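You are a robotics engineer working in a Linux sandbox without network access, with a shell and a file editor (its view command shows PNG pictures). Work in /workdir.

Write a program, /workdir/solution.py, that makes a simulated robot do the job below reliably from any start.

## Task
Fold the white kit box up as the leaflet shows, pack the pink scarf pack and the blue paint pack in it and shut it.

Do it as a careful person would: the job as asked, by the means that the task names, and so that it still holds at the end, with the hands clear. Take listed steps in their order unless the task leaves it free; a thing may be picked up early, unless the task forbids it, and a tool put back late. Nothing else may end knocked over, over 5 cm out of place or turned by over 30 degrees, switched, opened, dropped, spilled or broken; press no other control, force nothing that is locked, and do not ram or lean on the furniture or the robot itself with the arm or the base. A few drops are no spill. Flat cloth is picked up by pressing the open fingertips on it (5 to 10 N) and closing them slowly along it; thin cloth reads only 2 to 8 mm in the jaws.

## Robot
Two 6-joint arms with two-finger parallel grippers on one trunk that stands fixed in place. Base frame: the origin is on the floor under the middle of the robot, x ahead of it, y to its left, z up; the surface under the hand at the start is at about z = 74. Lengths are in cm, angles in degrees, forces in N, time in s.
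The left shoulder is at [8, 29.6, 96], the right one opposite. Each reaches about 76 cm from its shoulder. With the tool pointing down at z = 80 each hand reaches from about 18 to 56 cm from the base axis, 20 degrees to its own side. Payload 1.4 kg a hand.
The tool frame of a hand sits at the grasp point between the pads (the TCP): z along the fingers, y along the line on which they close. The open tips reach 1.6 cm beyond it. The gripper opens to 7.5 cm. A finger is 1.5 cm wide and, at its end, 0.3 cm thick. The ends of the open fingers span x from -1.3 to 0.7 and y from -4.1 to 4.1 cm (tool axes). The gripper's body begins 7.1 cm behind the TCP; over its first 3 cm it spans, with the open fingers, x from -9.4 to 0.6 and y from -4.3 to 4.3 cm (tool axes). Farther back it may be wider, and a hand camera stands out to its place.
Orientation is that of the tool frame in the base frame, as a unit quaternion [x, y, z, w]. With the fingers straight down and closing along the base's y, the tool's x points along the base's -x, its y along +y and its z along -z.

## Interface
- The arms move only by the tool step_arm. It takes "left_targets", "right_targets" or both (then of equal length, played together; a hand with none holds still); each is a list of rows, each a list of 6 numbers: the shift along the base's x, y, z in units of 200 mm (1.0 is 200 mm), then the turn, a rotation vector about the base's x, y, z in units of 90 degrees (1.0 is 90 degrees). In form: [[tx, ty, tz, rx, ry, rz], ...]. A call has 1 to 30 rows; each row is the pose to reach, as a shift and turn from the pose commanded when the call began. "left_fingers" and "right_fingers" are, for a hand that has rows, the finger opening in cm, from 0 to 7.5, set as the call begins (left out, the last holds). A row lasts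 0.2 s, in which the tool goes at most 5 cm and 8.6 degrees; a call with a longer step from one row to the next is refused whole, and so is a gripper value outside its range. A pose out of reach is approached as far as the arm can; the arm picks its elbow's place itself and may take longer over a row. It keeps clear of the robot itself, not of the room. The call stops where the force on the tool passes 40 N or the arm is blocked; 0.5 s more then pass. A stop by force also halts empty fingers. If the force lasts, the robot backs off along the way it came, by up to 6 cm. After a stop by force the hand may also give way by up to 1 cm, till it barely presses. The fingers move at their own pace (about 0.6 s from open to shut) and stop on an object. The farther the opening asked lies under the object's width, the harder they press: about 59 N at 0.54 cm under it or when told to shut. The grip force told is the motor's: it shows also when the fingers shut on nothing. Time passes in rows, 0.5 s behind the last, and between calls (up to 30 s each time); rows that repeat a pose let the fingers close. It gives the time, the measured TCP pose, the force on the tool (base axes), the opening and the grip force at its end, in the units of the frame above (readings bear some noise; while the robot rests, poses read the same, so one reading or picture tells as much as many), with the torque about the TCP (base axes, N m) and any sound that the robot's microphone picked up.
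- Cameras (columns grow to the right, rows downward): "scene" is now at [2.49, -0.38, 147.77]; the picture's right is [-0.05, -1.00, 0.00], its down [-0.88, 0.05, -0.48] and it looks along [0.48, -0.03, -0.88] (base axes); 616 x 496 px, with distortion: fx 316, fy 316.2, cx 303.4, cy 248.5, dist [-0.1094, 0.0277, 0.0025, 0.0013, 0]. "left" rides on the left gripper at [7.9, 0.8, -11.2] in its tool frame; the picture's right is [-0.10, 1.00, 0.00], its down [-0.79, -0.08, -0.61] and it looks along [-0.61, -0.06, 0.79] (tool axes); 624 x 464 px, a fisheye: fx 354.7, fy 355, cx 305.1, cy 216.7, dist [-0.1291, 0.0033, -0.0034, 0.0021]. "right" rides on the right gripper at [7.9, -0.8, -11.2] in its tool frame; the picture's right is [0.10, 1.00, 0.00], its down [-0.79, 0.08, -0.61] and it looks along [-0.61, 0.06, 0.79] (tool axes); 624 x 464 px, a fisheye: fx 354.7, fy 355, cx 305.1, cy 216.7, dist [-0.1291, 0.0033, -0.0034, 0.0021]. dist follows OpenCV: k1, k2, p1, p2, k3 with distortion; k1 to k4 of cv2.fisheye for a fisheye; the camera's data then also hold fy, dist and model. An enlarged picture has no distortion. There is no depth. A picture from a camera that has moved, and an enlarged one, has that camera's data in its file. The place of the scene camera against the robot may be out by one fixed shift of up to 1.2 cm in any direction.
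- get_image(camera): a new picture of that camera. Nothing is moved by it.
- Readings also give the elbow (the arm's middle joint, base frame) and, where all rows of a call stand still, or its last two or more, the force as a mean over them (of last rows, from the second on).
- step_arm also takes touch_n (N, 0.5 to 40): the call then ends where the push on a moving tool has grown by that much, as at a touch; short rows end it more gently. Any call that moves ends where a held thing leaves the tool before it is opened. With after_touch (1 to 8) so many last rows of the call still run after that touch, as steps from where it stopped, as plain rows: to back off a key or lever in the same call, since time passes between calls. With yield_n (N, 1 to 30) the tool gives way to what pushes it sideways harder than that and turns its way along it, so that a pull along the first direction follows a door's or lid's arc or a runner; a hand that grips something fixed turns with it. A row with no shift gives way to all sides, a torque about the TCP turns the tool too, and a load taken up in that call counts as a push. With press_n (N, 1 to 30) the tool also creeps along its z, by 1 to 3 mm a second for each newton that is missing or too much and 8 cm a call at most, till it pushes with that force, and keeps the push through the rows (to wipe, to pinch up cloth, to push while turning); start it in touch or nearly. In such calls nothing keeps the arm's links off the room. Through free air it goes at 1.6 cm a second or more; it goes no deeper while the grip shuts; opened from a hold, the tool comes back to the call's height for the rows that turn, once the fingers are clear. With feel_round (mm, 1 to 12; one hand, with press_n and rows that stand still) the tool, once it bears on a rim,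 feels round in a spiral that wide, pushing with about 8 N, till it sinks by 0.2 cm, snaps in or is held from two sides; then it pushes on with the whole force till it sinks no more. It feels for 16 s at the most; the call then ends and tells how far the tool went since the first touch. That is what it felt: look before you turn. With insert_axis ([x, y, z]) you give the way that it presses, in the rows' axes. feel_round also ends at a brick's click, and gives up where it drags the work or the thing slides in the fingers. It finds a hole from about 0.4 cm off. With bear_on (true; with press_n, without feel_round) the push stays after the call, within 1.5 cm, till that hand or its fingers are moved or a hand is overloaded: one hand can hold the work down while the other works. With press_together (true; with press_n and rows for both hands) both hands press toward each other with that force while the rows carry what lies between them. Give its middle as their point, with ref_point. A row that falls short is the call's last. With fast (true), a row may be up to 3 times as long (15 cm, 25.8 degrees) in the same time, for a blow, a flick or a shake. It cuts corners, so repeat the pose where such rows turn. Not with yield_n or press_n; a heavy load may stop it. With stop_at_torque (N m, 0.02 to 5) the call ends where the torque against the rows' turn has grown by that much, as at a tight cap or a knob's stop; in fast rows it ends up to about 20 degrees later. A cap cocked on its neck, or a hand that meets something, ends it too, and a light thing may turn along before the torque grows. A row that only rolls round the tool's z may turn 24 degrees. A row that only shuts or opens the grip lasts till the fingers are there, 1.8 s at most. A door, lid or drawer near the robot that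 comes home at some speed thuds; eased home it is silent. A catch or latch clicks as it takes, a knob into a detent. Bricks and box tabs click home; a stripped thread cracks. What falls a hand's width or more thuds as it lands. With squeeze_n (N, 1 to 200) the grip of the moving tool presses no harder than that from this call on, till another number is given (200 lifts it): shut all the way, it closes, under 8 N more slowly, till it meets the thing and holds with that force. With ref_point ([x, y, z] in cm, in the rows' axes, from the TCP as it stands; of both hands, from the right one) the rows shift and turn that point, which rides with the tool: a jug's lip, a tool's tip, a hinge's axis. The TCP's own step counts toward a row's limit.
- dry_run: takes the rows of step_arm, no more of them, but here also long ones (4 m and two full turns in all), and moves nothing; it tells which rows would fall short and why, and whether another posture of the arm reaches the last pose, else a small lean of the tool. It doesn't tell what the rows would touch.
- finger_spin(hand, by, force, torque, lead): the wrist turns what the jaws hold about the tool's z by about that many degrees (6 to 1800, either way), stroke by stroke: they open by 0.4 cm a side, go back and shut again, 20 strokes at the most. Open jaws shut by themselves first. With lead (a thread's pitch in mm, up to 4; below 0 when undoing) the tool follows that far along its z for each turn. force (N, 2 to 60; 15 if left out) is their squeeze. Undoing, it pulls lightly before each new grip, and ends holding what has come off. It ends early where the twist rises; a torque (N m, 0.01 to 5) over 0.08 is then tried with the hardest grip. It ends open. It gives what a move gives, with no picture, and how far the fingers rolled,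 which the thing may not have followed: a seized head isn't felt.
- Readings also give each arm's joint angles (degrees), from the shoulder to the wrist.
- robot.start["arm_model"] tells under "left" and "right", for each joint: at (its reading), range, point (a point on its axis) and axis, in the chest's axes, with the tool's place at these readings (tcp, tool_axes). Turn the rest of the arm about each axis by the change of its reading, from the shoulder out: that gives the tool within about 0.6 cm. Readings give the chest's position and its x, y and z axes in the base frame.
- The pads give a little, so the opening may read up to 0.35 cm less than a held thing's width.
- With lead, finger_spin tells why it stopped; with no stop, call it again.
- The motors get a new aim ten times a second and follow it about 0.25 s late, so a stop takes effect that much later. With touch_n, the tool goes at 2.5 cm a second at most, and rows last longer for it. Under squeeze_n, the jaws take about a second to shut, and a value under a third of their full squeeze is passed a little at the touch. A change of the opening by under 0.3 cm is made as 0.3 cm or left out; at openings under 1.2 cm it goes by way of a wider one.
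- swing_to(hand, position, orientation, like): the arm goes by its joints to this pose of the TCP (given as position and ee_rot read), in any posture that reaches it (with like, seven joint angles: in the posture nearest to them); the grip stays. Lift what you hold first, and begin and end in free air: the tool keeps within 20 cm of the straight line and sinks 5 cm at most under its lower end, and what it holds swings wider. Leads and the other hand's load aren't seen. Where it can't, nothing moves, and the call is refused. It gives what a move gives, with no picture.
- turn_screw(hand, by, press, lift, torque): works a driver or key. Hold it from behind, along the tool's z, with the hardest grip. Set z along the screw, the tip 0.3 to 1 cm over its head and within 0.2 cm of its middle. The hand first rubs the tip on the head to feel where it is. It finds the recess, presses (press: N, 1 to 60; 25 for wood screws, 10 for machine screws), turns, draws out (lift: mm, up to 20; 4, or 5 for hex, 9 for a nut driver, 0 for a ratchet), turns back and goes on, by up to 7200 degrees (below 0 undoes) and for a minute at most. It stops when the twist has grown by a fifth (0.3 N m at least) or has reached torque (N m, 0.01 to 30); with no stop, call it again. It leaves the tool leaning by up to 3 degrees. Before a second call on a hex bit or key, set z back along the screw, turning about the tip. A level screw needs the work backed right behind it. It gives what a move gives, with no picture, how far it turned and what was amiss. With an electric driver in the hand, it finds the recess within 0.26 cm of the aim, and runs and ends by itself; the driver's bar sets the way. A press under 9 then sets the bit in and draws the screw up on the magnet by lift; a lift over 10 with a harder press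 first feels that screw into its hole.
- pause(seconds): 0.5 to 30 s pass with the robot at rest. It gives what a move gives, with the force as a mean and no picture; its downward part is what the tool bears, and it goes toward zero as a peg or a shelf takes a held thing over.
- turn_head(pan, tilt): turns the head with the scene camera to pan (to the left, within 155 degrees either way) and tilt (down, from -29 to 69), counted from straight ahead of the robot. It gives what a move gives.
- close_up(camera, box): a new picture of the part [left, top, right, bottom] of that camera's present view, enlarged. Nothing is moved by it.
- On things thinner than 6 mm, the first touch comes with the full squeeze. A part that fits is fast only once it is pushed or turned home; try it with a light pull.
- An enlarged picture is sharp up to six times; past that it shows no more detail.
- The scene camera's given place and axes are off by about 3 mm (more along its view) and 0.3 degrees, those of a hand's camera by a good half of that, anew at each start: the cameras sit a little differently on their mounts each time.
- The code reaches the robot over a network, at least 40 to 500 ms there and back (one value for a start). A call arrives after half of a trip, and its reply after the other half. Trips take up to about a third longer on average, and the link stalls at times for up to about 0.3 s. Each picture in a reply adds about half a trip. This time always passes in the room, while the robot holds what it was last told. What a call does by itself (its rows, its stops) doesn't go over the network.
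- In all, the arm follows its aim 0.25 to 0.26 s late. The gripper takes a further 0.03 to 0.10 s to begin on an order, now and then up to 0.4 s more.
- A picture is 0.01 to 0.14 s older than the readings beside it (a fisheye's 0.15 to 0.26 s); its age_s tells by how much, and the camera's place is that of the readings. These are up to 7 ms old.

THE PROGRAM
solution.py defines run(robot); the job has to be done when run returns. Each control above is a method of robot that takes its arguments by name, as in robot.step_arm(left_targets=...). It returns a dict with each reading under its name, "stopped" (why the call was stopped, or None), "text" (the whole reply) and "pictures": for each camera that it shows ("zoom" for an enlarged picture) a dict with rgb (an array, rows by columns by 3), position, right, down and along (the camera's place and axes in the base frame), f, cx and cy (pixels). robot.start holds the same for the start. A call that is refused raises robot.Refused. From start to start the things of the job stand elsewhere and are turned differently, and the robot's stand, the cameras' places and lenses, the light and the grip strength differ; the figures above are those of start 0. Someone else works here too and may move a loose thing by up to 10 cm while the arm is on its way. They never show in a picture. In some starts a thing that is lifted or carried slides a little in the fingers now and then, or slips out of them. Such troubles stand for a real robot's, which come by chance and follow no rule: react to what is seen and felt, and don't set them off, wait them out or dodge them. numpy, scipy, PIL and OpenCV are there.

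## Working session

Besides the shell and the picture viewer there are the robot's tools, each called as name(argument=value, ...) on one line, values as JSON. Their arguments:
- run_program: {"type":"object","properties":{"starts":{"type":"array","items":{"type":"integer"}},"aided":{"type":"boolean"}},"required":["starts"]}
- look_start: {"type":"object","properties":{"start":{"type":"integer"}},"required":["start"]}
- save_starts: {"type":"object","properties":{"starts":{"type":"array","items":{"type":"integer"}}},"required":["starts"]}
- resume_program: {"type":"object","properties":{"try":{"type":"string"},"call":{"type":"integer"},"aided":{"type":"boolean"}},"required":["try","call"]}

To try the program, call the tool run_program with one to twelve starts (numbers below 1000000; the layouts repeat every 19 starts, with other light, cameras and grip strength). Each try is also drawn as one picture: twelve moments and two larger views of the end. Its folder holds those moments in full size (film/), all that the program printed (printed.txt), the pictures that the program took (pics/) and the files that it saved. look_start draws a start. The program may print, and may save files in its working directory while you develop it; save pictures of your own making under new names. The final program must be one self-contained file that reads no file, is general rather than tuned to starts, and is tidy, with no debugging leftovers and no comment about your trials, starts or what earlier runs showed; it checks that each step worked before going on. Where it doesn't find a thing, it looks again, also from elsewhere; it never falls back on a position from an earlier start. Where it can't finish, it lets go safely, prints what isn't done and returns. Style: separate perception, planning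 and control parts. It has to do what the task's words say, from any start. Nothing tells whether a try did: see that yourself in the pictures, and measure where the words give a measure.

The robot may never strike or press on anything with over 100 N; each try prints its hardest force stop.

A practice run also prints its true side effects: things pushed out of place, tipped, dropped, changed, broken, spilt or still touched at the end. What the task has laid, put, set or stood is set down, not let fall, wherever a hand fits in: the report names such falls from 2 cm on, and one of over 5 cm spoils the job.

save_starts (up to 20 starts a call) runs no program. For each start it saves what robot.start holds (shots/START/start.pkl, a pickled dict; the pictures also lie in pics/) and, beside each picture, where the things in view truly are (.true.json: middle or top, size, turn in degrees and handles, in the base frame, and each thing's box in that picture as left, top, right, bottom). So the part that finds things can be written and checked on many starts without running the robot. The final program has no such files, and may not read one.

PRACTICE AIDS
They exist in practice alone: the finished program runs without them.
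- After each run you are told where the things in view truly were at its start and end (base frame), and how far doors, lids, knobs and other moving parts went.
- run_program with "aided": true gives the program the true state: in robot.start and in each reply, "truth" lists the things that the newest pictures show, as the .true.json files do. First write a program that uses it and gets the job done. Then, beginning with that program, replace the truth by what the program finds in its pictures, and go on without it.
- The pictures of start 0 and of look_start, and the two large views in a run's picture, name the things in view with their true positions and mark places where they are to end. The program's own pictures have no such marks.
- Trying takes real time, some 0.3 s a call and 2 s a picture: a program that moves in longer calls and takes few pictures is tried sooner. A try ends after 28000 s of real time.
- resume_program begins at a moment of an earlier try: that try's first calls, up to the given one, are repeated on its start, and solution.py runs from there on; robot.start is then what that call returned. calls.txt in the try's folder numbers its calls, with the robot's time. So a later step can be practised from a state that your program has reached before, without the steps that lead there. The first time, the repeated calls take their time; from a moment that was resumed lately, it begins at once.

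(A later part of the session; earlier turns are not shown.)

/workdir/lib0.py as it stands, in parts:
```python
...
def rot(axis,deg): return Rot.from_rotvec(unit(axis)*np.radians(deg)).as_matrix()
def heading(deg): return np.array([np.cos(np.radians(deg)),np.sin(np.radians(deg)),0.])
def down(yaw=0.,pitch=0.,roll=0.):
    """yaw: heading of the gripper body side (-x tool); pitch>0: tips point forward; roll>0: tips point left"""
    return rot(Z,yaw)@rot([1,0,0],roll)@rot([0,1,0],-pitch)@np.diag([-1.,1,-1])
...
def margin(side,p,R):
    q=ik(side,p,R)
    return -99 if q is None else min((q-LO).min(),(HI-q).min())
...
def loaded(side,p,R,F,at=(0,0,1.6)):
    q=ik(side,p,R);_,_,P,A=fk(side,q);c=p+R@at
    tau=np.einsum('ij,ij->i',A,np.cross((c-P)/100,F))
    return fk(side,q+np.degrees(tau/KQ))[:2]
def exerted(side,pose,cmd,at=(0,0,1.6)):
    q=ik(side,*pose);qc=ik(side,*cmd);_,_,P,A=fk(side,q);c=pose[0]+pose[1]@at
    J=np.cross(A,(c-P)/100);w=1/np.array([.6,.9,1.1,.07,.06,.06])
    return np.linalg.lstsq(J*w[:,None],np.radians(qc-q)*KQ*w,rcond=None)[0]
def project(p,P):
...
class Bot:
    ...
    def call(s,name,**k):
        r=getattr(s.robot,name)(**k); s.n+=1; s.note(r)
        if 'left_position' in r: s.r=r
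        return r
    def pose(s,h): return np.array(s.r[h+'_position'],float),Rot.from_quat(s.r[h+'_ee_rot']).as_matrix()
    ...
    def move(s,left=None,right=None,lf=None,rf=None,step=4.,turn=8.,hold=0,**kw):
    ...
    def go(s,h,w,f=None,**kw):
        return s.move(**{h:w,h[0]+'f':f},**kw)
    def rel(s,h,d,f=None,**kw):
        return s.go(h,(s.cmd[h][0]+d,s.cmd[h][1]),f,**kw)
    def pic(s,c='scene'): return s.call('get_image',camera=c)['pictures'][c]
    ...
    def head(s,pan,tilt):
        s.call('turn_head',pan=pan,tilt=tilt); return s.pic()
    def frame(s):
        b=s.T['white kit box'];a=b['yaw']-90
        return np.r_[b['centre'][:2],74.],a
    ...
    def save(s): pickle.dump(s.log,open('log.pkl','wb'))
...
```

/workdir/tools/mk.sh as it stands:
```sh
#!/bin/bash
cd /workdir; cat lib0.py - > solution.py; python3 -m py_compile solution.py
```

run_program(starts=[13], aided=true)

```text
start 13: the program ran to its end; ended at 30 s after 22 calls; force stops 0; side effects: kit box is still touched; picture: runs/011_start13/film.png
truly, at the start (base frame, cm): white kit box middle [43.2, -8.0, 74.1], turned 135.0 degrees; pink scarf pack middle [57.3, 15.2, 75.0], turned 109.0 degrees; white kit box inside top [43.1, -8.1, 74.3], turned 135.0 degrees; blue paint pack middle [69.4, 18.1, 74.9], turned 127.0 degrees; white kit box back wall middle [35.6, -15.6, 74.1], turned to -0.0 degrees (shut 90.0, open 0.0); white kit box right back ear middle [27.7, -7.7, 74.1], turned to 0.0 degrees (shut 90.0, open 0.0); white kit box lid middle [28.5, -22.9, 74.1], turned to 0.0 degrees (shut 90.0, open 0.0); white kit box right lid wing middle [21.0, -16.0, 74.1], turned to 0.0 degrees (shut 90.0, open 0.0); white kit box right side middle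 [35.2, -0.1, 74.1], turned to 0.0 degrees (shut 90.0, open 0.0); white kit box right front ear middle [42.8, 7.5, 74.1], turned to -0.0 degrees (shut 90.0, open 0.0); white kit box left back ear middle [43.7, -23.5, 74.1], turned to 0.0 degrees (shut 90.0, open 0.0); white kit box left lid wing middle [35.5, -30.3, 74.1], turned to 0.0 degrees (shut 90.0, open 0.0); white kit box lid flap middle [21.6, -29.8, 74.1], turned to 0.0 degrees (shut 90.0, open 0.0); white kit box left side middle [51.2, -15.9, 74.1], turned to 0.0 degrees (shut 90.0, open 0.0); white kit box front wall middle [50.7, -0.4, 74.1], turned to -0.0 degrees (shut 90.0, open 0.0); white kit box wall top middle [52.8, 1.7, 74.1], turned to -0.0 degrees (shut 90.0, open 0.0)
truly, at the end (base frame, cm): white kit box middle [43.2, -8.0, 74.1], turned 135.0 degrees; pink scarf pack middle [57.3, 15.2, 75.0], turned 109.0 degrees; white kit box inside top [43.1, -8.1, 74.3], turned 135.0 degrees; blue paint pack middle [69.4, 18.1, 74.9], turned 127.0 degrees; white kit box right side middle [35.2, -0.1, 74.2], turned to 0.6 degrees (shut 90.0, open 0.0); white kit box back wall middle [35.7, -15.6, 74.1], turned to 0.1 degrees (shut 90.0, open 0.0); white kit box left side middle [51.2, -15.9, 74.1], turned to 0.0 degrees (shut 90.0, open 0.0); white kit box right front ear middle [42.8, 7.5, 74.2], turned to -0.0 degrees (shut 90.0, open 0.0); white kit box front wall middle [50.7, -0.4, 74.1], turned to -0.0 degrees (shut 90.0, open 0.0); white kit box left back ear middle [43.7, -23.5, 74.1], turned to 0.0 degrees (shut 90.0, open 0.0); white kit box right back ear middle [27.7, -7.7, 74.2], turned to 0.0 degrees (shut 90.0, open 0.0); white kit box wall top middle [52.8, 1.7, 74.2], turned to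 -0.0 degrees (shut 90.0, open 0.0); white kit box left front ear middle [58.7, -8.2, 74.2], turned to -0.0 degrees (shut 90.0, open 0.0); white kit box inner wall middle [54.8, 3.7, 74.2], turned to -0.0 degrees (shut 90.0, open 0.0); white kit box lid middle [28.5, -22.9, 74.1], turned to -0.0 degrees (shut 90.0, open 0.0); white kit box left lid wing middle [35.5, -30.3, 74.2], turned to 0.0 degrees (shut 90.0, open 0.0)
truly, parts that move: white kit box back wall turns from 90 (shut) to 0 (open) degrees: -0 at the start, -0 to 0.1 on the way, 0.1 at the end; white kit box right back ear turns from 90 (shut) to 0 (open) degrees: 0 at the start, 0 to 0 on the way, 0 at the end; white kit box lid turns from 90 (shut) to 0 (open) degrees: 0 at the start, 0 to 0 on the way, -0 at the end; white kit box right lid wing turns from 90 (shut) to 0 (open) degrees: 0 at the start, 0 to 0 on the way, 0 at the end; white kit box right side turns from 90 (shut) to 0 (open) degrees: 0 at the start, 0 to 0.6 on the way, 0.6 at the end; white kit box right front ear turns from 90 (shut) to 0 (open) degrees: -0 at the start, -0 to -0 on the way, -0 at the end; white kit box left back ear turns from 90 (shut) to 0 (open) degrees: 0 at the start, 0 to 0 on the way, 0 at the end; white kit box left lid wing turns from 90 (shut) to 0 (open) degrees: 0 at the start, 0 to 0 on the way, 0 at the end
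  4.12 -4.02] rot [10.38  9.78 -1.37] F [-3.5  4.1  0. ] w 7.5 left hand out of reach, approached as far as the arm can: row 2 (row 2: the arm would meet the other arm; shor
[13]  tip [ 0.18 13.17  0.44] F [-0.42 -5.37  0.  ] Fq [0. 0. 0.] RS 0.0 tilt 0 15.4
[14] STOP left p [36.26 -0.83 76.98] p-cmd [-4.6   4.31 -4.38] rot [10.94 10.05 -1.32] F [-3.3  4.4  0.8] w 7.5 left hand out of reach, approached as far as the arm can: row 1 (row 1: the arm would meet the other arm; shor
[14]  tip [ 0.18 13.17  0.44] F [-0.78 -5.44 -0.8 ] Fq [0. 0. 0.] RS 0.0 tilt 0 15.4
[15] STOP left p [36.26 -0.83 76.98] p-cmd [-4.07  3.81 -4.17] rot [ 9.61  8.83 -1.21] F [-4.3  4.8  0.8] w 7.5 left hand out of reach, approached as far as the arm can: row 2 (row 2: the arm would meet the other arm; shor
[15]  tip [ 0.18 13.17  0.44] F [-0.35 -6.43 -0.8 ] Fq [0. 0. 0.] RS 0.0 tilt 0 15.4
[16] STOP left p [36.29 -0.82 76.99] p-cmd [-4.1   3.83 -4.51] rot [ 9.53  8.92 -1.27] F [-4.   4.6  0.1] w 7.5 left hand out of reach, approached as far as the arm can: row 2 (row 2: the arm would meet the other arm; shor
[16]  tip [ 0.21 13.15  0.45] F [-0.42 -6.08 -0.1 ] Fq [0. 0. 0.] RS 0.0 tilt 0 15.4
[17] STOP left p [36.29 -0.82 76.99] p-cmd [-4.15  3.84 -4.81] rot [ 9.38  8.93 -1.32] F [-3.9  4.8  0.5] w 7.5 left hand out of reach, approached as far as the arm can: row 1 (row 1: the arm would meet the other arm; shor
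[17]  tip [ 0.21 13.15  0.45] F [-0.64 -6.15 -0.5 ] Fq [0. 0. 0.] RS 0.0 tilt 0 15.4
[18] STOP left p [36.29 -0.82 76.99] p-cmd [-4.21  3.85 -5.07] rot [ 9.16  8.88 -1.36] F [-4.   4.4  0.6] w 7.5 left hand out of reach, approached as far as the arm can: row 2 (row 2: the arm would meet the other arm; shor
[18]  tip [ 0.21 13.15  0.45] F [-0.28 -5.94 -0.6 ] Fq [0. 0. 0.] RS 0.0 tilt 0 15.4
[19] STOP left p [36.29 -0.82 76.99] p-cmd [-4.3   3.87 -5.45] rot [ 8.5   8.54 -1.41] F [-4.1  4.1  1. ] w 7.5 left hand out of reach, approached as far as the arm can: row 2 (row 2: the arm would meet the other arm; shor
[19]  tip [ 0.21 13.15  0.45] F [ 0.  -5.8 -1. ] Fq [0. 0. 0.] RS 0.0 tilt 0 15.4
[20] STOP left p [36.29 -0.82 76.99] p-cmd [-4.36  3.88 -5.63] rot [ 7.57  7.91 -1.42] F [-3.9  4.5  0.3] w 7.5 left hand out of reach, approached as far as the arm can: row 2 (row 2: the arm would meet the other arm; shor
[20]  tip [ 0.21 13.15  0.45] F [-0.42 -5.94 -0.3 ] Fq [0. 0. 0.] RS 0.0 tilt 0 15.4
[22]  tip [ 0.54 15.11  4.69] F [0.42 3.82 2.1 ] Fq [0.77 7.05 0.55] RS 0.6 tilt 0 27.5
```

```bash
cd /workdir; tools/mk.sh <<'E'
def exp(b):
    c,a=b.frame();u=heading(a);v=heading(a+90)
    B=lambda x,y,z:c+x*u+y*v+z*Z
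    M=np.array([u,v,Z])
    def tips():
        p,R=b.pose('left');w=b.r['left_gripper_width']/2
        return M@(p+R@[0,-w,1.6]-c),M@(p+R@[0,w,1.6]-c)
    def st(tag=''):
        p,R=b.pose('left');i,o=tips()
        print(f'[{b.n}]',tag,'in',i,'out',o,'Fq',M@exerted('left',(p,R),b.cmd['left']),'w',b.r['left_gripper_width'],b.r['left_gripper_force'],'RS',b.T['right side']['now'],b.T['white kit box']['centre'],b.T['white kit box']['tilt'],np.degrees(np.arcsin(-R[:,2]@v)).round(1))
    b.move(right=([30,-38,98],down(0,10)))
    b.head(-8,62)
    W=6.6
    def P(y,z,tilt,F=0,w=W,mid=False):
        L=down(a,0,-tilt);at=np.array([0,-w/2,1.6])
        return loaded('left',B(0,y,z)-L@at,L,-F*Z,at*[1,0,1] if mid else at)
    b.move(left=P(7.7,3,8),lf=W)
    b.move(left=P(7.7,0.2,8),step=.5);st('outer');ho=tips()[1][2]
    b.move(left=P(7.7,2,-4))
    b.move(left=P(7.7,-.3,-4),step=.5);st('inner');hi=tips()[0][2]
    t0=np.degrees((hi-ho)/W)+.5
    b.move(left=P(7.7,1.5,t0))
    b.move(left=P(7.7,hi,t0),step=.5);st()
    b.move(left=P(7.7,hi,t0,18,mid=True),step=1);st('press')
    b.call('close_up',camera='left',box=[140,40,500,310])
    b.move(left=P(7.7,hi,t0,18,5.8,mid=True),lf=0,squeeze_n=9,hold=6);st('squeeze')
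    b.call('close_up',camera='left',box=[140,40,500,310])
    w=b.r['left_gripper_width'];y=tips()[0][1]
    for th in [0,4,8,14,20,30,40]:
        b.move(left=P(y,hi,t0-th,18,w),turn=2);st()
        if w-b.r['left_gripper_width']>2: break
    b.call('close_up',camera='left',box=[140,40,500,310])
    b.move(left=b.cmd['left'],lf=7.5,hold=3);st()
    b.rel('left',8*Z);st()
E
```

```text
(no output)
```

run_program(starts=[13], aided=true)

```text
start 13: the program crashed; ended at 21 s after 18 calls; force stops 0; side effects: kit box is still touched; kit box right side is still touched; picture: runs/012_start13/film.png
truly, at the start (base frame, cm): white kit box middle [43.2, -8.0, 74.1], turned 135.0 degrees; pink scarf pack middle [57.3, 15.2, 75.0], turned 109.0 degrees; white kit box inside top [43.1, -8.1, 74.3], turned 135.0 degrees; blue paint pack middle [69.4, 18.1, 74.9], turned 127.0 degrees; white kit box back wall middle [35.6, -15.6, 74.1], turned to -0.0 degrees (shut 90.0, open 0.0); white kit box right back ear middle [27.7, -7.7, 74.1], turned to 0.0 degrees (shut 90.0, open 0.0); white kit box lid middle [28.5, -22.9, 74.1], turned to 0.0 degrees (shut 90.0, open 0.0); white kit box right lid wing middle [21.0, -16.0, 74.1], turned to 0.0 degrees (shut 90.0, open 0.0); white kit box right side middle [35.2, -0.1, 74.1], turned to 0.0 degrees (shut 90.0, open 0.0); white kit box right front ear middle [42.8, 7.5, 74.1], turned to -0.0 degrees (shut 90.0, open 0.0); white kit box left back ear middle [43.7, -23.5, 74.1], turned to 0.0 degrees (shut 90.0, open 0.0); white kit box left lid wing middle [35.5, -30.3, 74.1], turned to 0.0 degrees (shut 90.0, open 0.0); white kit box lid flap middle [21.6, -29.8, 74.1], turned to 0.0 degrees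 (shut 90.0, open 0.0); white kit box left side middle [51.2, -15.9, 74.1], turned to 0.0 degrees (shut 90.0, open 0.0); white kit box front wall middle [50.7, -0.4, 74.1], turned to -0.0 degrees (shut 90.0, open 0.0); white kit box wall top middle [52.8, 1.7, 74.1], turned to -0.0 degrees (shut 90.0, open 0.0)
truly, at the end (base frame, cm): white kit box middle [43.1, -7.9, 74.1], turned 135.0 degrees; pink scarf pack middle [57.3, 15.2, 75.0], turned 109.0 degrees; white kit box inside top [43.0, -8.0, 74.3], turned 135.0 degrees; blue paint pack middle [69.4, 18.1, 74.9], turned 127.0 degrees; white kit box right side middle [35.2, -0.1, 75.1], turned to 21.8 degrees (shut 90.0, open 0.0); white kit box right front ear middle [42.8, 7.5, 75.1], turned to 0.0 degrees (shut 90.0, open 0.0); white kit box right back ear middle [27.8, -7.8, 75.1], turned to 0.1 degrees (shut 90.0, open 0.0); white kit box front wall middle [50.6, -0.2, 74.2], turned to 0.0 degrees (shut 90.0, open 0.0); white kit box back wall middle [35.6, -15.5, 74.1], turned to 0.1 degrees (shut 90.0, open 0.0); white kit box wall top middle [52.7, 1.8, 74.2], turned to -0.0 degrees (shut 90.0, open 0.0); white kit box inner wall middle [54.7, 3.8, 74.2], turned to -0.0 degrees (shut 90.0, open 0.0); white kit box left side middle [51.1, -15.8, 74.2], turned to -0.0 degrees (shut 90.0, open 0.0); white kit box right lid wing middle [21.0, -15.9, 74.2], turned to 0.0 degrees (shut 90.0, open 0.0); white kit box left front ear middle [58.6, -8.1, 74.2], turned to -0.0 degrees (shut 90.0, open 0.0); white kit box lid middle [28.4, -22.8, 74.2], turned to -0.1 degrees (shut 90.0, open 0.0); white kit box left back ear middle [43.6, -23.4, 74.2], turned to 0.0 degrees (shut 90.0, open 0.0)
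truly, parts that move: white kit box back wall turns from 90 (shut) to 0 (open) degrees: -0 at the start, -0 to 0.1 on the way, 0.1 at the end; white kit box right back ear turns from 90 (shut) to 0 (open) degrees: 0 at the start, 0 to 0.1 on the way, 0.1 at the end; white kit box lid turns from 90 (shut) to 0 (open) degrees: 0 at the start, -0.1 to 0 on the way, -0.1 at the end; white kit box right lid wing turns from 90 (shut) to 0 (open) degrees: 0 at the start, 0 to 0 on the way, 0 at the end; white kit box right side turns from 90 (shut) to 0 (open) degrees: 0 at the start, 0 to 21.8 on the way, 21.8 at the end; white kit box right front ear turns from 90 (shut) to 0 (open) degrees: -0 at the start, -0 to -0 on the way, 0 at the end; white kit box left back ear turns from 90 (shut) to 0 (open) degrees: 0 at the start, 0 to 0 on the way, 0 at the end; white kit box left lid wing turns from 90 (shut) to 0 (open) degrees: 0 at the start, 0 to 0 on the way, 0 at the end
[5] outer in [0.05 7.55 1.19] out [ 0.05 14.06  0.21] Fq [-0.88 -1.31 -4.87] w 6.59 0.4 RS 0.0 [43.2, -8.0, 74.1] 0 8.6
[7] inner in [0.03 7.54 0.61] out [ 0.05 14.11  1.04] Fq [-0.6  -0.68 -3.58] w 6.59 0.0 RS 0.0 [43.2, -8.0, 74.1] 0 -3.8
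[9]  in [0.04 7.6  0.92] out [ 0.04 14.18  0.43] Fq [-0.41 -0.17 -1.18] w 6.59 0.0 RS 0.0 [43.2, -8.0, 74.1] 0 4.3
[10] press in [0.13 7.99 0.36] out [ 0.14 14.56 -0.03] Fq [ -0.18   0.03 -17.4 ] w 6.59 0.1 RS 0.0 [43.2, -8.0, 74.1] 0 3.4
[12] squeeze in [0.08 8.13 0.34] out [ 0.09 13.83  0.03] Fq [ -0.12  -0.1  -17.47] w 5.7 11.1 RS 0.6 [43.1, -7.9, 74.1] 0 3.1
[14]  in [-0.01  8.54  0.3 ] out [ 0.01 14.   -0.02] Fq [  0.14   1.99 -17.08] w 5.47 11.2 RS 0.0 [43.1, -7.9, 74.1] 0 3.3
[15]  in [-0.02  8.5   0.29] out [ 0.   13.96  0.33] Fq [  0.22   2.18 -17.06] w 5.46 10.8 RS 4.2 [43.1, -7.9, 74.1] 0 -0.4
[16]  in [-0.03  8.48  0.31] out [-0.01 13.92  0.7 ] Fq [  0.3    2.35 -17.26] w 5.46 8.8 RS 8.4 [43.1, -7.9, 74.1] 0 -4.1
[17]  in [0.03 8.38 0.3 ] out [ 0.04 13.72  1.23] Fq [  0.2    2.32 -17.19] w 5.42 8.0 RS 15.1 [43.1, -7.9, 74.1] 0 -9.9
[18]  in [-0.03  8.27  0.32] out [-0.01 13.44  1.8 ] Fq [  0.12   1.97 -16.98] w 5.38 6.0 RS 21.8 [43.1, -7.9, 74.1] 0 -15.9
Traceback (most recent call last):
  File "solution.py", line 130, in run
    try: exp(b)
         ~~~^^^
  File "solution.py", line 161, in exp
    b.move(left=P(y,hi,t0-th,18,w),turn=2);st()
                ~^^^^^^^^^^^^^^^^^
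  File "solution.py", line 147, in P
    return loaded('left',B(0,y,z)-L@at,L,-F*Z,at*[1,0,1] if mid else at)
  File "solution.py", line 44, in loaded
    q=ik(side,p,R);_,_,P,A=fk(side,q);c=p+R@at
                           ~~^^^^^^^^
  File "solution.py", line 35, in fk
    r=heading(-sg*q[0]); n=np.cross(Z,r)
                  ~^^^
TypeError: 'NoneType' object is not subscriptable
```

```bash
cd /workdir; tools/mk.sh <<'E'
def exp(b):
    c,a=b.frame();u=heading(a);v=heading(a+90)
    B=lambda x,y,z:c+x*u+y*v+z*Z
    M=np.array([u,v,Z]);h='right'
    def tips():
        p,R=b.pose(h);w=b.r[h+'_gripper_width']/2
        return M@(p+R@[0,-w,1.6]-c),M@(p+R@[0,w,1.6]-c)
    def st(tag=''):
        p,R=b.pose(h);i,o=tips()
        print(f'[{b.n}]',tag,'in',i[1:],'out',o[1:],'Fq',(M@exerted(h,(p,R),b.cmd[h])).round(0),'w',b.r[h+'_gripper_width'],b.r[h+'_gripper_force'],'RS',b.T['right side']['now'],b.T['white kit box']['centre'],b.T['white kit box']['tilt'],np.degrees(np.arcsin(-R[:,2]@v)).round(1))
    b.move(left=([30,38,98],down(0,10)))
    W=6.6
    def P(y,z,tilt,F=0,w=W,mid=False):
        L=down(a,0,-tilt);at=np.array([0,-w/2,1.6])
        return loaded(h,B(0,y,z)-L@at,L,-F*Z,at*[1,0,1] if mid else at)
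    b.go(h,P(7.7,3,8),W)
    b.go(h,P(7.7,0.2,8),step=.5);ho=tips()[1][2]
    b.go(h,P(7.7,2,-4))
    b.go(h,P(7.7,-.3,-4),step=.5);hi=tips()[0][2]
    t0=np.degrees((hi-ho)/W)+.5
    b.go(h,P(7.7,1.5,t0))
    b.go(h,P(7.7,hi,t0),step=.5)
    b.go(h,P(7.7,hi,t0,18,mid=True),step=1);st('press')
    b.go(h,P(7.7,hi,t0,18,5.8,mid=True),0,squeeze_n=9,hold=10);st('squeeze')
    w=b.r[h+'_gripper_width'];y=tips()[0][1]
    for k in range(3):
        b.go(h,[P(y,hi,t0-th,18,w) for th in range(0,31,5)],turn=3);st('rolled')
        w=b.r[h+'_gripper_width']
        b.go(h,P(y,hi,t0-30,18,w+1),w+1,hold=3);st('open')
        b.go(h,[P(y,hi,t0-th,18,w+1) for th in range(30,-1,-5)]);st('back')
        b.go(h,P(y,hi,t0,18,w),0,hold=10);st('squeeze')
        w=b.r[h+'_gripper_width']
        if w<2.5: break
    b.go(h,P(y,hi,0,10,.3),0,hold=5,squeeze_n=30);st('squeeze')
    b.go(h,P(y-1,hi+.5,0,0,3),3,hold=3);st('open')
    for over in [20,35,50]:
        b.go(h,P(y,hi,0,0,.3),0,hold=3)
        b.go(h,[P(y,hi,-th,6,.3) for th in range(0,over+1,5)]);st('over')
        b.go(h,P(y-1,hi+1.5,-over/2,0,4),4,hold=3);st('open')
    b.rel(h,8*Z);st()
    b.pic(h)
E
```

```text
(no output)
```

run_program(starts=[13], aided=true)

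```text
start 13: the program ran to its end; ended at 46 s after 26 calls; force stops 0; side effects: none; picture: runs/013_start13/film.png
truly, at the start (base frame, cm): white kit box middle [43.2, -8.0, 74.1], turned 135.0 degrees; pink scarf pack middle [57.3, 15.2, 75.0], turned 109.0 degrees; white kit box inside top [43.1, -8.1, 74.3], turned 135.0 degrees; blue paint pack middle [69.4, 18.1, 74.9], turned 127.0 degrees; white kit box back wall middle [35.6, -15.6, 74.1], turned to -0.0 degrees (shut 90.0, open 0.0); white kit box right back ear middle [27.7, -7.7, 74.1], turned to 0.0 degrees (shut 90.0, open 0.0); white kit box lid middle [28.5, -22.9, 74.1], turned to 0.0 degrees (shut 90.0, open 0.0); white kit box right lid wing middle [21.0, -16.0, 74.1], turned to 0.0 degrees (shut 90.0, open 0.0); white kit box right side middle [35.2, -0.1, 74.1], turned to 0.0 degrees (shut 90.0, open 0.0); white kit box right front ear middle [42.8, 7.5, 74.1], turned to -0.0 degrees (shut 90.0, open 0.0); white kit box left back ear middle [43.7, -23.5, 74.1], turned to 0.0 degrees (shut 90.0, open 0.0); white kit box left lid wing middle [35.5, -30.3, 74.1], turned to 0.0 degrees (shut 90.0, open 0.0); white kit box lid flap middle [21.6, -29.8, 74.1], turned to 0.0 degrees (shut 90.0, open 0.0); white kit box left side middle [51.2, -15.9, 74.1], turned to 0.0 degrees (shut 90.0, open 0.0); white kit box front wall middle [50.7, -0.4, 74.1], turned to -0.0 degrees (shut 90.0, open 0.0); white kit box wall top middle [52.8, 1.7, 74.1], turned to -0.0 degrees (shut 90.0, open 0.0)
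truly, at the end (base frame, cm): white kit box middle [44.3, -9.6, 74.2], turned 134.0 degrees; pink scarf pack middle [57.3, 15.2, 75.0], turned 109.0 degrees; white kit box inside top [44.2, -9.7, 74.3], turned 134.0 degrees; blue paint pack middle [69.4, 18.1, 74.9], turned 127.0 degrees; white kit box right side middle [36.6, -1.5, 74.1], turned to -0.0 degrees (shut 90.0, open 0.0); white kit box right back ear middle [28.9, -8.8, 74.2], turned to 0.5 degrees (shut 90.0, open 0.0); white kit box right front ear middle [44.4, 5.9, 74.2], turned to 0.4 degrees (shut 90.0, open 0.0); white kit box back wall middle [36.6, -17.0, 74.2], turned to 0.0 degrees (shut 90.0, open 0.0); white kit box front wall middle [52.1, -2.2, 74.2], turned to 0.1 degrees (shut 90.0, open 0.0); white kit box wall top middle [54.2, -0.2, 74.2], turned to 0.0 degrees (shut 90.0, open 0.0); white kit box inner wall middle [56.3, 1.7, 74.2], turned to 0.0 degrees (shut 90.0, open 0.0); white kit box right lid wing middle [21.9, -16.9, 74.2], turned to 0.1 degrees (shut 90.0, open 0.0); white kit box left side middle [52.1, -17.7, 74.1], turned to -0.0 degrees (shut 90.0, open 0.0); white kit box lid middle [29.2, -24.0, 74.2], turned to -0.0 degrees (shut 90.0, open 0.0); white kit box left back ear middle [44.3, -25.1, 74.2], turned to 0.0 degrees (shut 90.0, open 0.0); white kit box left front ear middle [59.9, -10.3, 74.2], turned to 0.1 degrees (shut 90.0, open 0.0)
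truly, parts that move: white kit box back wall turns from 90 (shut) to 0 (open) degrees: -0 at the start, -0 to -0 on the way, 0 at the end; white kit box right back ear turns from 90 (shut) to 0 (open) degrees: 0 at the start, 0 to 0.5 on the way, 0.5 at the end; white kit box lid turns from 90 (shut) to 0 (open) degrees: 0 at the start, 0 to 0 on the way, -0 at the end; white kit box right lid wing turns from 90 (shut) to 0 (open) degrees: 0 at the start, 0 to 0.1 on the way, 0.1 at the end; white kit box right side turns from 90 (shut) to 0 (open) degrees: 0 at the start, -0.2 to 0 on the way, -0 at the end; white kit box right front ear turns from 90 (shut) to 0 (open) degrees: -0 at the start, -0 to 0.4 on the way, 0.4 at the end; white kit box left back ear turns from 90 (shut) to 0 (open) degrees: 0 at the start, 0 to 0 on the way, 0 at the end; white kit box left lid wing turns from 90 (shut) to 0 (open) degrees: 0 at the start, 0 to 0 on the way, 0 at the end
[8] press in [7.75 0.37] out [14.33  0.19] Fq [ -0.  -0. -18.] w 6.58 0.0 RS -0.2 [43.2, -8.0, 74.2] 0 1.6
[9] squeeze in [11.99  0.16] out [12.15  0.16] Fq [  0.  -2. -18.] w 0.16 5.5 RS -0.1 [43.6, -8.4, 74.1] 0 -0.7
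[10] rolled in [11.89  0.29] out [11.89  0.29] Fq [ -0.   0. -17.] w 0.0 42.9 RS -0.1 [43.6, -8.4, 74.1] 0 -26.5
[11] open in [12.12  0.34] out [12.94  0.78] Fq [ -0.   0. -18.] w 0.93 0.0 RS -0.1 [43.6, -8.4, 74.1] 0 -28.1
[12] back in [12.49  0.21] out [13.48  0.19] Fq [ -0.  -0. -17.] w 0.99 0.0 RS -0.1 [43.6, -8.4, 74.1] 0 0.6
[13] squeeze in [12.94  0.18] out [12.94  0.18] Fq [ -0.  -1. -17.] w 0.0 27.4 RS -0.1 [43.7, -8.5, 74.1] 0 0.2
[14] squeeze in [12.92  0.32] out [12.92  0.32] Fq [ -0.  -1. -10.] w 0.0 27.0 RS -0.1 [43.7, -8.5, 74.2] 0 -1.0
[15] open in [11.31  0.64] out [14.32  0.68] Fq [ 0. -1.  1.] w 3.01 0.0 RS -0.0 [43.9, -8.9, 74.2] 0 -0.7
[17] over in [12.17  0.49] out [12.17  0.49] Fq [-0.  0. -6.] w 0.0 32.2 RS -0.0 [43.9, -8.9, 74.1] 0 -19.5
[18] open in [10.98  1.41] out [14.92  2.14] Fq [ 0. -1.  1.] w 4.0 0.0 RS -0.0 [44.2, -9.3, 74.2] 0 -10.5
[20] over in [11.91  0.56] out [11.91  0.56] Fq [ 0.  1. -6.] w 0.0 31.3 RS -0.0 [44.3, -9.4, 74.2] 0 -34.1
[21] open in [10.97  1.37] out [14.78  2.59] Fq [ 0. -1.  1.] w 4.0 0.0 RS -0.0 [44.3, -9.5, 74.2] 0 -17.8
[23] over in [11.84  0.62] out [11.84  0.62] Fq [ 0.  1. -6.] w 0.0 31.2 RS -0.0 [44.3, -9.5, 74.1] 0 -49.2
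[24] open in [11.01  1.49] out [14.62  3.22] Fq [-0. -1.  1.] w 4.0 0.1 RS -0.0 [44.3, -9.6, 74.2] 0 -25.5
[25]  in [10.85  9.62] out [14.46 11.33] Fq [-0. -0. -0.] w 4.0 0.0 RS -0.0 [44.3, -9.6, 74.2] 0 -25.4
```

```bash
cd /workdir; tools/mk.sh <<'E'
def exp(b):
    c,a=b.frame();u=heading(a);v=heading(a+90)
    B=lambda x,y,z:c+x*u+y*v+z*Z
    rng=np.random.default_rng(1)
    data=[]
    for h,o,sg in [('right','left',-1),('left','right',1)]:
        b.go(o,([28,-38*sg,98],down(0,10)))
        n=0
        while n<22:
            p=B(rng.uniform(-10,10),rng.uniform(-4,10),rng.uniform(6,16))
            az=np.degrees(np.arctan2(p[1]-30*sg,p[0]-6))
            R=down(az,rng.uniform(-10,35),rng.uniform(-20,20))@rot(Z,rng.uniform(-80,80))
            W=p+R@[-4.4,0,-16.6];cam=p+R@[7.9,0,-11.2]
            if margin(h,p,R)<8 or min(p[0],W[0],cam[0])<27 or (W-c)@v<-9 or (cam-c)@v<-9: continue
            n+=1
            b.go(h,(p,R),7.5 if n%4 else 3,hold=1)
            pic=b.pic(h);data.append((h,pic,{k:x for k,x in b.r.items() if k!='pictures'},b.cmd[h]))
    pickle.dump((data,b.T),open('data.pkl','wb'))
E
```

```text
(no output)
```

run_program(starts=[13,16], aided=true)

```text
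start 13: the program ran to its end; ended at 118 s after 90 calls; force stops 0; side effects: none; picture: runs/014_start13/film.png
truly, at the start (base frame, cm): white kit box middle [43.2, -8.0, 74.1], turned 135.0 degrees; pink scarf pack middle [57.3, 15.2, 75.0], turned 109.0 degrees; white kit box inside top [43.1, -8.1, 74.3], turned 135.0 degrees; blue paint pack middle [69.4, 18.1, 74.9], turned 127.0 degrees; white kit box back wall middle [35.6, -15.6, 74.1], turned to -0.0 degrees (shut 90.0, open 0.0); white kit box right back ear middle [27.7, -7.7, 74.1], turned to 0.0 degrees (shut 90.0, open 0.0); white kit box lid middle [28.5, -22.9, 74.1], turned to 0.0 degrees (shut 90.0, open 0.0); white kit box right lid wing middle [21.0, -16.0, 74.1], turned to 0.0 degrees (shut 90.0, open 0.0); white kit box right side middle [35.2, -0.1, 74.1], turned to 0.0 degrees (shut 90.0, open 0.0); white kit box right front ear middle [42.8, 7.5, 74.1], turned to -0.0 degrees (shut 90.0, open 0.0); white kit box left back ear middle [43.7, -23.5, 74.1], turned to 0.0 degrees (shut 90.0, open 0.0); white kit box left lid wing middle [35.5, -30.3, 74.1], turned to 0.0 degrees (shut 90.0, open 0.0); white kit box lid flap middle [21.6, -29.8, 74.1], turned to 0.0 degrees (shut 90.0, open 0.0); white kit box left side middle [51.2, -15.9, 74.1], turned to 0.0 degrees (shut 90.0, open 0.0); white kit box front wall middle [50.7, -0.4, 74.1], turned to -0.0 degrees (shut 90.0, open 0.0); white kit box wall top middle [52.8, 1.7, 74.1], turned to -0.0 degrees (shut 90.0, open 0.0)
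truly, at the end (base frame, cm): white kit box middle [43.2, -8.0, 74.1], turned 135.0 degrees; pink scarf pack middle [57.3, 15.2, 75.0], turned 109.0 degrees; white kit box inside top [43.1, -8.1, 74.3], turned 135.0 degrees; blue paint pack middle [69.4, 18.1, 74.9], turned 127.0 degrees; white kit box right side middle [35.2, -0.1, 74.1], turned to 0.0 degrees (shut 90.0, open 0.0); white kit box back wall middle [35.6, -15.6, 74.1], turned to -0.0 degrees (shut 90.0, open 0.0); white kit box right back ear middle [27.7, -7.7, 74.1], turned to 0.0 degrees (shut 90.0, open 0.0); white kit box front wall middle [50.7, -0.4, 74.1], turned to -0.0 degrees (shut 90.0, open 0.0); white kit box right front ear middle [42.8, 7.5, 74.1], turned to -0.0 degrees (shut 90.0, open 0.0); white kit box wall top middle [52.8, 1.7, 74.1], turned to -0.0 degrees (shut 90.0, open 0.0); white kit box left side middle [51.2, -15.9, 74.1], turned to 0.0 degrees (shut 90.0, open 0.0); white kit box inner wall middle [54.7, 3.7, 74.1], turned to -0.0 degrees (shut 90.0, open 0.0); white kit box left back ear middle [43.7, -23.5, 74.1], turned to 0.0 degrees (shut 90.0, open 0.0); white kit box left front ear middle [58.7, -8.2, 74.1], turned to -0.0 degrees (shut 90.0, open 0.0); white kit box lid middle [28.5, -22.9, 74.1], turned to 0.0 degrees (shut 90.0, open 0.0); white kit box right lid wing middle [21.0, -16.0, 74.1], turned to 0.0 degrees (shut 90.0, open 0.0)
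truly, parts that move: white kit box back wall turns from 90 (shut) to 0 (open) degrees: -0 at the start, -0 to -0 on the way, -0 at the end; white kit box right back ear turns from 90 (shut) to 0 (open) degrees: 0 at the start, 0 to 0 on the way, 0 at the end; white kit box lid turns from 90 (shut) to 0 (open) degrees: 0 at the start, 0 to 0 on the way, 0 at the end; white kit box right lid wing turns from 90 (shut) to 0 (open) degrees: 0 at the start, 0 to 0 on the way, 0 at the end; white kit box right side turns from 90 (shut) to 0 (open) degrees: 0 at the start, 0 to 0 on the way, 0 at the end; white kit box right front ear turns from 90 (shut) to 0 (open) degrees: -0 at the start, -0 to -0 on the way, -0 at the end; white kit box left back ear turns from 90 (shut) to 0 (open) degrees: 0 at the start, 0 to 0 on the way, 0 at the end; white kit box left lid wing turns from 90 (shut) to 0 (open) degrees: 0 at the start, 0 to 0 on the way, 0 at the end

start 16: the program ran to its end; ended at 107 s after 90 calls; force stops 0; side effects: none; picture: runs/014_start16/film.png
truly, at the start (base frame, cm): white kit box middle [40.0, -0.3, 74.1], turned 141.0 degrees; pink scarf pack middle [65.1, -1.8, 75.0], turned 87.0 degrees; white kit box inside top [39.9, -0.4, 74.3], turned 141.0 degrees; blue paint pack middle [65.9, 16.3, 74.9], turned -165.0 degrees; white kit box back wall middle [33.3, -8.7, 74.1], turned to -0.0 degrees (shut 90.0, open 0.0); white kit box right front ear middle [38.0, 15.1, 74.1], turned to -0.0 degrees (shut 90.0, open 0.0); white kit box lid middle [26.9, -16.6, 74.1], turned to 0.0 degrees (shut 90.0, open 0.0); white kit box right back ear middle [24.6, -1.6, 74.1], turned to 0.0 degrees (shut 90.0, open 0.0); white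 kit box right side middle [31.2, 6.7, 74.1], turned to 0.0 degrees (shut 90.0, open 0.0); white kit box left back ear middle [42.0, -15.7, 74.1], turned to 0.0 degrees (shut 90.0, open 0.0); white kit box right lid wing middle [18.7, -10.5, 74.1], turned to 0.0 degrees (shut 90.0, open 0.0); white kit box left lid wing middle [34.6, -23.3, 74.1], turned to 0.0 degrees (shut 90.0, open 0.0); white kit box front wall middle [46.7, 8.0, 74.1], turned to -0.0 degrees (shut 90.0, open 0.0); white kit box wall top middle [48.5, 10.3, 74.1], turned to -0.0 degrees (shut 90.0, open 0.0); white kit box inner wall middle [50.3, 12.5, 74.1], turned to -0.0 degrees (shut 90.0, open 0.0); white kit box lid flap middle [20.8, -24.2, 74.1], turned to 0.0 degrees (shut 90.0, open 0.0)
truly, at the end (base frame, cm): white kit box middle [40.0, -0.3, 74.1], turned 141.0 degrees; pink scarf pack middle [65.1, -1.8, 75.0], turned 87.0 degrees; white kit box inside top [39.9, -0.4, 74.3], turned 141.0 degrees; blue paint pack middle [65.9, 16.3, 74.9], turned -165.0 degrees; white kit box front wall middle [46.7, 8.0, 74.1], turned to -0.0 degrees (shut 90.0, open 0.0); white kit box right side middle [31.2, 6.7, 74.1], turned to 0.0 degrees (shut 90.0, open 0.0); white kit box wall top middle [48.5, 10.3, 74.1], turned to -0.0 degrees (shut 90.0, open 0.0); white kit box right front ear middle [38.0, 15.1, 74.1], turned to -0.0 degrees (shut 90.0, open 0.0); white kit box inner wall middle [50.3, 12.5, 74.1], turned to -0.0 degrees (shut 90.0, open 0.0); white kit box left side middle [48.7, -7.3, 74.1], turned to 0.0 degrees (shut 90.0, open 0.0); white kit box back wall middle [33.3, -8.7, 74.1], turned to -0.0 degrees (shut 90.0, open 0.0); white kit box left front ear middle [55.4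, 1.0, 74.1], turned to -0.0 degrees (shut 90.0, open 0.0); white kit box right back ear middle [24.6, -1.6, 74.1], turned to 0.0 degrees (shut 90.0, open 0.0); white kit box left back ear middle [42.0, -15.7, 74.1], turned to 0.0 degrees (shut 90.0, open 0.0); kit box leaflet middle [49.0, -30.0, 87.3], turned -132.0 degrees; white kit box lid flap middle [20.8, -24.2, 74.1], turned to 0.0 degrees (shut 90.0, open 0.0)
truly, parts that move: white kit box back wall turns from 90 (shut) to 0 (open) degrees: -0 at the start, -0 to -0 on the way, -0 at the end; white kit box right front ear turns from 90 (shut) to 0 (open) degrees: -0 at the start, -0 to -0 on the way, -0 at the end; white kit box lid turns from 90 (shut) to 0 (open) degrees: 0 at the start, 0 to 0 on the way, 0 at the end; white kit box right back ear turns from 90 (shut) to 0 (open) degrees: 0 at the start, 0 to 0 on the way, 0 at the end; white kit box right side turns from 90 (shut) to 0 (open) degrees: 0 at the start, 0 to 0 on the way, 0 at the end; white kit box left back ear turns from 90 (shut) to 0 (open) degrees: 0 at the start, 0 to 0 on the way, 0 at the end; white kit box right lid wing turns from 90 (shut) to 0 (open) degrees: 0 at the start, 0 to 0 on the way, 0 at the end; white kit box left lid wing turns from 90 (shut) to 0 (open) degrees: 0 at the start, 0 to 0 on the way, 0 at the end
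```

```bash
cd /workdir; cat > tools/fit0.py <<'E'
import sys; sys.path.insert(0,'/workdir')
from lib0 import *
import cv2
from scipy import ndimage as ndi
from scipy.optimize import least_squares
from PIL import Image
HALF=[(18.76,0),(18.76,2.93),(19.06,3.12),(19.06,6.18),(18.76,6.37),(18.76,7.99),(13.28,8.32),(13.28,8.8),(13.8,8.88),(13.8,12.45),(11.84,13.45),(7.85,13.45),(7.85,13.63),(-7.83,13.63),(-7.83,13.45),(-11.6,13.45),(-13.57,12.48),(-13.57,8.9),(-13.26,8.6),(-13.26,8.2),(-13.82,8.2),(-13.98,8.98),(-14.55,9.83),(-15.46,10.67),(-16.86,11.55),(-18.55,12.37),(-26.17,12.37),(-27.8,8.2),(-28.56,8.2),(-28.56,7.62),(-32.73,6.45),(-32.73,0)]
OUT=np.array(HALF+[(x,-y) for x,y in HALF[::-1][1:-1]])
def samples(step=.4):
    P=[];N=[];I=[]
    for i,(a,b) in enumerate(zip(OUT,np.roll(OUT,-1,0))):
        L=np.linalg.norm(b-a)
        if L<1: continue
        t=(b-a)/L
        for s in np.arange(.3,L-.29,step): P.append(a+s*t);N.append([t[1],-t[0]]);I.append(i)
    return np.c_[P,np.full(len(P),.25)],np.c_[N,np.zeros(len(P))],np.array(I)
SP,SN,SI=samples()
def moved(cam,x):
    R=Rot.from_rotvec(x[3:]).as_matrix();c=dict(cam)
    c['position']=np.array(cam['position'])+x[:3]
    for k in('right','down','along'): c[k]=R@np.array(cam[k])
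    return c
def samp(im,xy): return ndi.map_coordinates(im,[xy[...,1],xy[...,0]],order=1,mode='constant',cval=0)
def fit(cam,P,N):
    rgb=cam['rgb'].astype(float);s=rgb.sum(2)+1
    blue=(rgb[...,2]-rgb[...,0])/s
    tab=(blue>.09)&(s>120); card=(blue<.06)&(s>380)
    sc=ndi.gaussian_filter(tab*1.,2),ndi.gaussian_filter(card*1.,2)
    ok=(P-cam['position'])@cam['along']>3;P=P[ok];N=N[ok]
    best=None
    for rx in np.arange(-7,7.1,1.):
        for ry in np.arange(-7,7.1,1.):
            for rz in (-4,-2,0,2,4):
                r=np.radians(rx*cam['right']+ry*cam['down']+rz*cam['along'])
                c=moved(cam,np.r_[0,0,0,r])
                v=(samp(sc[0],project(c,P[::2]+.6*N[::2]))*samp(sc[1],project(c,P[::2]-.6*N[::2]))).sum()
                if best is None or v>best[0]: best=v,np.r_[0,0,0,r]
    x=best[1];red=ndi.gaussian_filter(rgb[...,0],.7)
    for rng in [18,12,8,4,3]:
        c=moved(cam,x);p=project(c,P);t=project(c,P+.05*np.cross(Z,N))-p;n=np.c_[t[:,1],-t[:,0]];n/=np.linalg.norm(n,axis=1)[:,None]
        n*=np.sign(((project(c,P+.05*N)-p)*n).sum(1))[:,None]
        ds=np.arange(-rng,rng+.1,.25);L=p[:,None]+ds[None,:,None]*n[:,None]
        g=samp(red,L-n[:,None])-samp(red,L+n[:,None])
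        g*=(samp(sc[0],L+7*n[:,None])>.5)*(samp(sc[1],L-5*n[:,None])>.5)
        k=g.argmax(1);good=(g.max(1)>25)&(k>0)&(k<len(ds)-1)
        q=p+ds[k][:,None]*n
        f=lambda x:np.r_[((project(moved(cam,x),P[good])-q[good])*n[good]).sum(1),x[:3]/3,x[3:]*5]
        r=least_squares(f,x,loss='soft_l1',f_scale=.7);x=r.x
    cov=np.linalg.inv(r.jac.T@r.jac)
    return x,good.sum(),np.median(np.abs(r.fun[:-6])),cov,(P[good],q[good],n[good],SI[ok][good])
if __name__=='__main__':
  for run in sys.argv[1:]:
    data,T=pickle.load(open(f'runs/{run}/data.pkl','rb'))
    c=np.r_[T['white kit box']['centre'][:2],74.];d=np.array(T['inner wall']['centre'])-T['lid']['centre'];a=np.degrees(np.arctan2(d[1],d[0]))
    M=rot(Z,a);P=c+SP@M.T;N=SN@M.T
    res=[];ims=[]
    for h,pic,r,cmd in data:
        x,n,e,cov,obs=fit(pic,P,N)
        p=np.array(r[h+'_position']);R=Rot.from_quat(r[h+'_ee_rot']).as_matrix()
        dR=Rot.from_rotvec(x[3:]).as_matrix();pt=pic['position']+x[:3]+dR@(p-pic['position'])
        res.append((h,p,R,pt,dR@R,n,e,cov,cmd,obs,{k:v for k,v in pic.items() if k!='rgb'},x))
        im=pic['rgb'].copy()
        for u,v in project(moved(pic,x),P):
            if 0<u<624 and 0<v<464: cv2.circle(im,(int(u),int(v)),1,(255,0,0))
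        ims.append(im)
        if len(res)%4==0: print(h,'dp',pt-p,'dR',np.degrees(x[3:]),n,round(e,2))
    pickle.dump((res,c,a),open(f'runs/{run}/fit.pkl','wb'))
    Image.fromarray(np.vstack([np.hstack(ims[i:i+16:4]) for i in (0,24)])).resize((1872,696)).save('/tmp/a.png')
E
python3 tools/fit0.py 014_start13 014_start16
```

```text
right dp [ 0.04  0.08 -0.47] dR [-2.54 -0.17  1.91] 134 0.24
right dp [ 0.29  0.01 -0.32] dR [-1.67 -0.5   2.17] 177 0.23
right dp [ 0.26 -0.4  -0.79] dR [-2.47 -0.78  1.89] 111 0.23
right dp [ 0.11 -0.02 -0.45] dR [-2.64 -0.05  1.87] 157 0.24
right dp [ 0.54 -0.14 -0.28] dR [-2.89  0.51  2.33] 103 0.04
left dp [ 0.21  0.78 -0.87] dR [1.94 0.81 2.32] 178 0.25
left dp [ 0.68  0.71 -0.69] dR [1.78 1.01 1.87] 181 0.24
left dp [ 0.26  0.53 -0.69] dR [0.23 1.02 1.05] 136 0.23
left dp [ 0.2   0.51 -0.79] dR [0.5  1.12 1.36] 155 0.24
left dp [ 0.37  0.56 -0.71] dR [1.58 1.   1.9 ] 194 0.25
left dp [ 0.43  0.43 -0.67] dR [1.04 1.44 1.56] 200 0.24
right dp [ 0.15 -0.16 -0.29] dR [-0.5   0.32 -0.97] 171 0.19
right dp [ 0.28 -0.31 -0.24] dR [-0.53 -0.39 -1.1 ] 166 0.24
right dp [ 0.1  -0.33 -0.36] dR [-0.73  0.02 -0.58] 132 0.23
right dp [ 0.21 -0.34 -0.31] dR [-0.87 -0.23 -1.19] 181 0.25
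right dp [ 0.14 -0.27 -0.27] dR [-0.64  0.4  -0.82] 132 0.21
left dp [-0.35 -0.22 -0.13] dR [-1.67  1.38  1.77] 184 0.24
left dp [-0.55  0.19 -0.49] dR [-0.46  1.29  2.62] 163 0.24
left dp [ 0.13 -0.25 -0.48] dR [-0.73  0.46  3.18] 179 0.24
left dp [-0.42  0.29 -0.69] dR [-0.78  1.28  2.71] 158 0.24
left dp [-0.08 -0.17 -0.57] dR [-1.2   1.05  2.82] 178 0.25
left dp [ 0.15 -0.13 -0.48] dR [-1.93  0.27  2.66] 171 0.24
```

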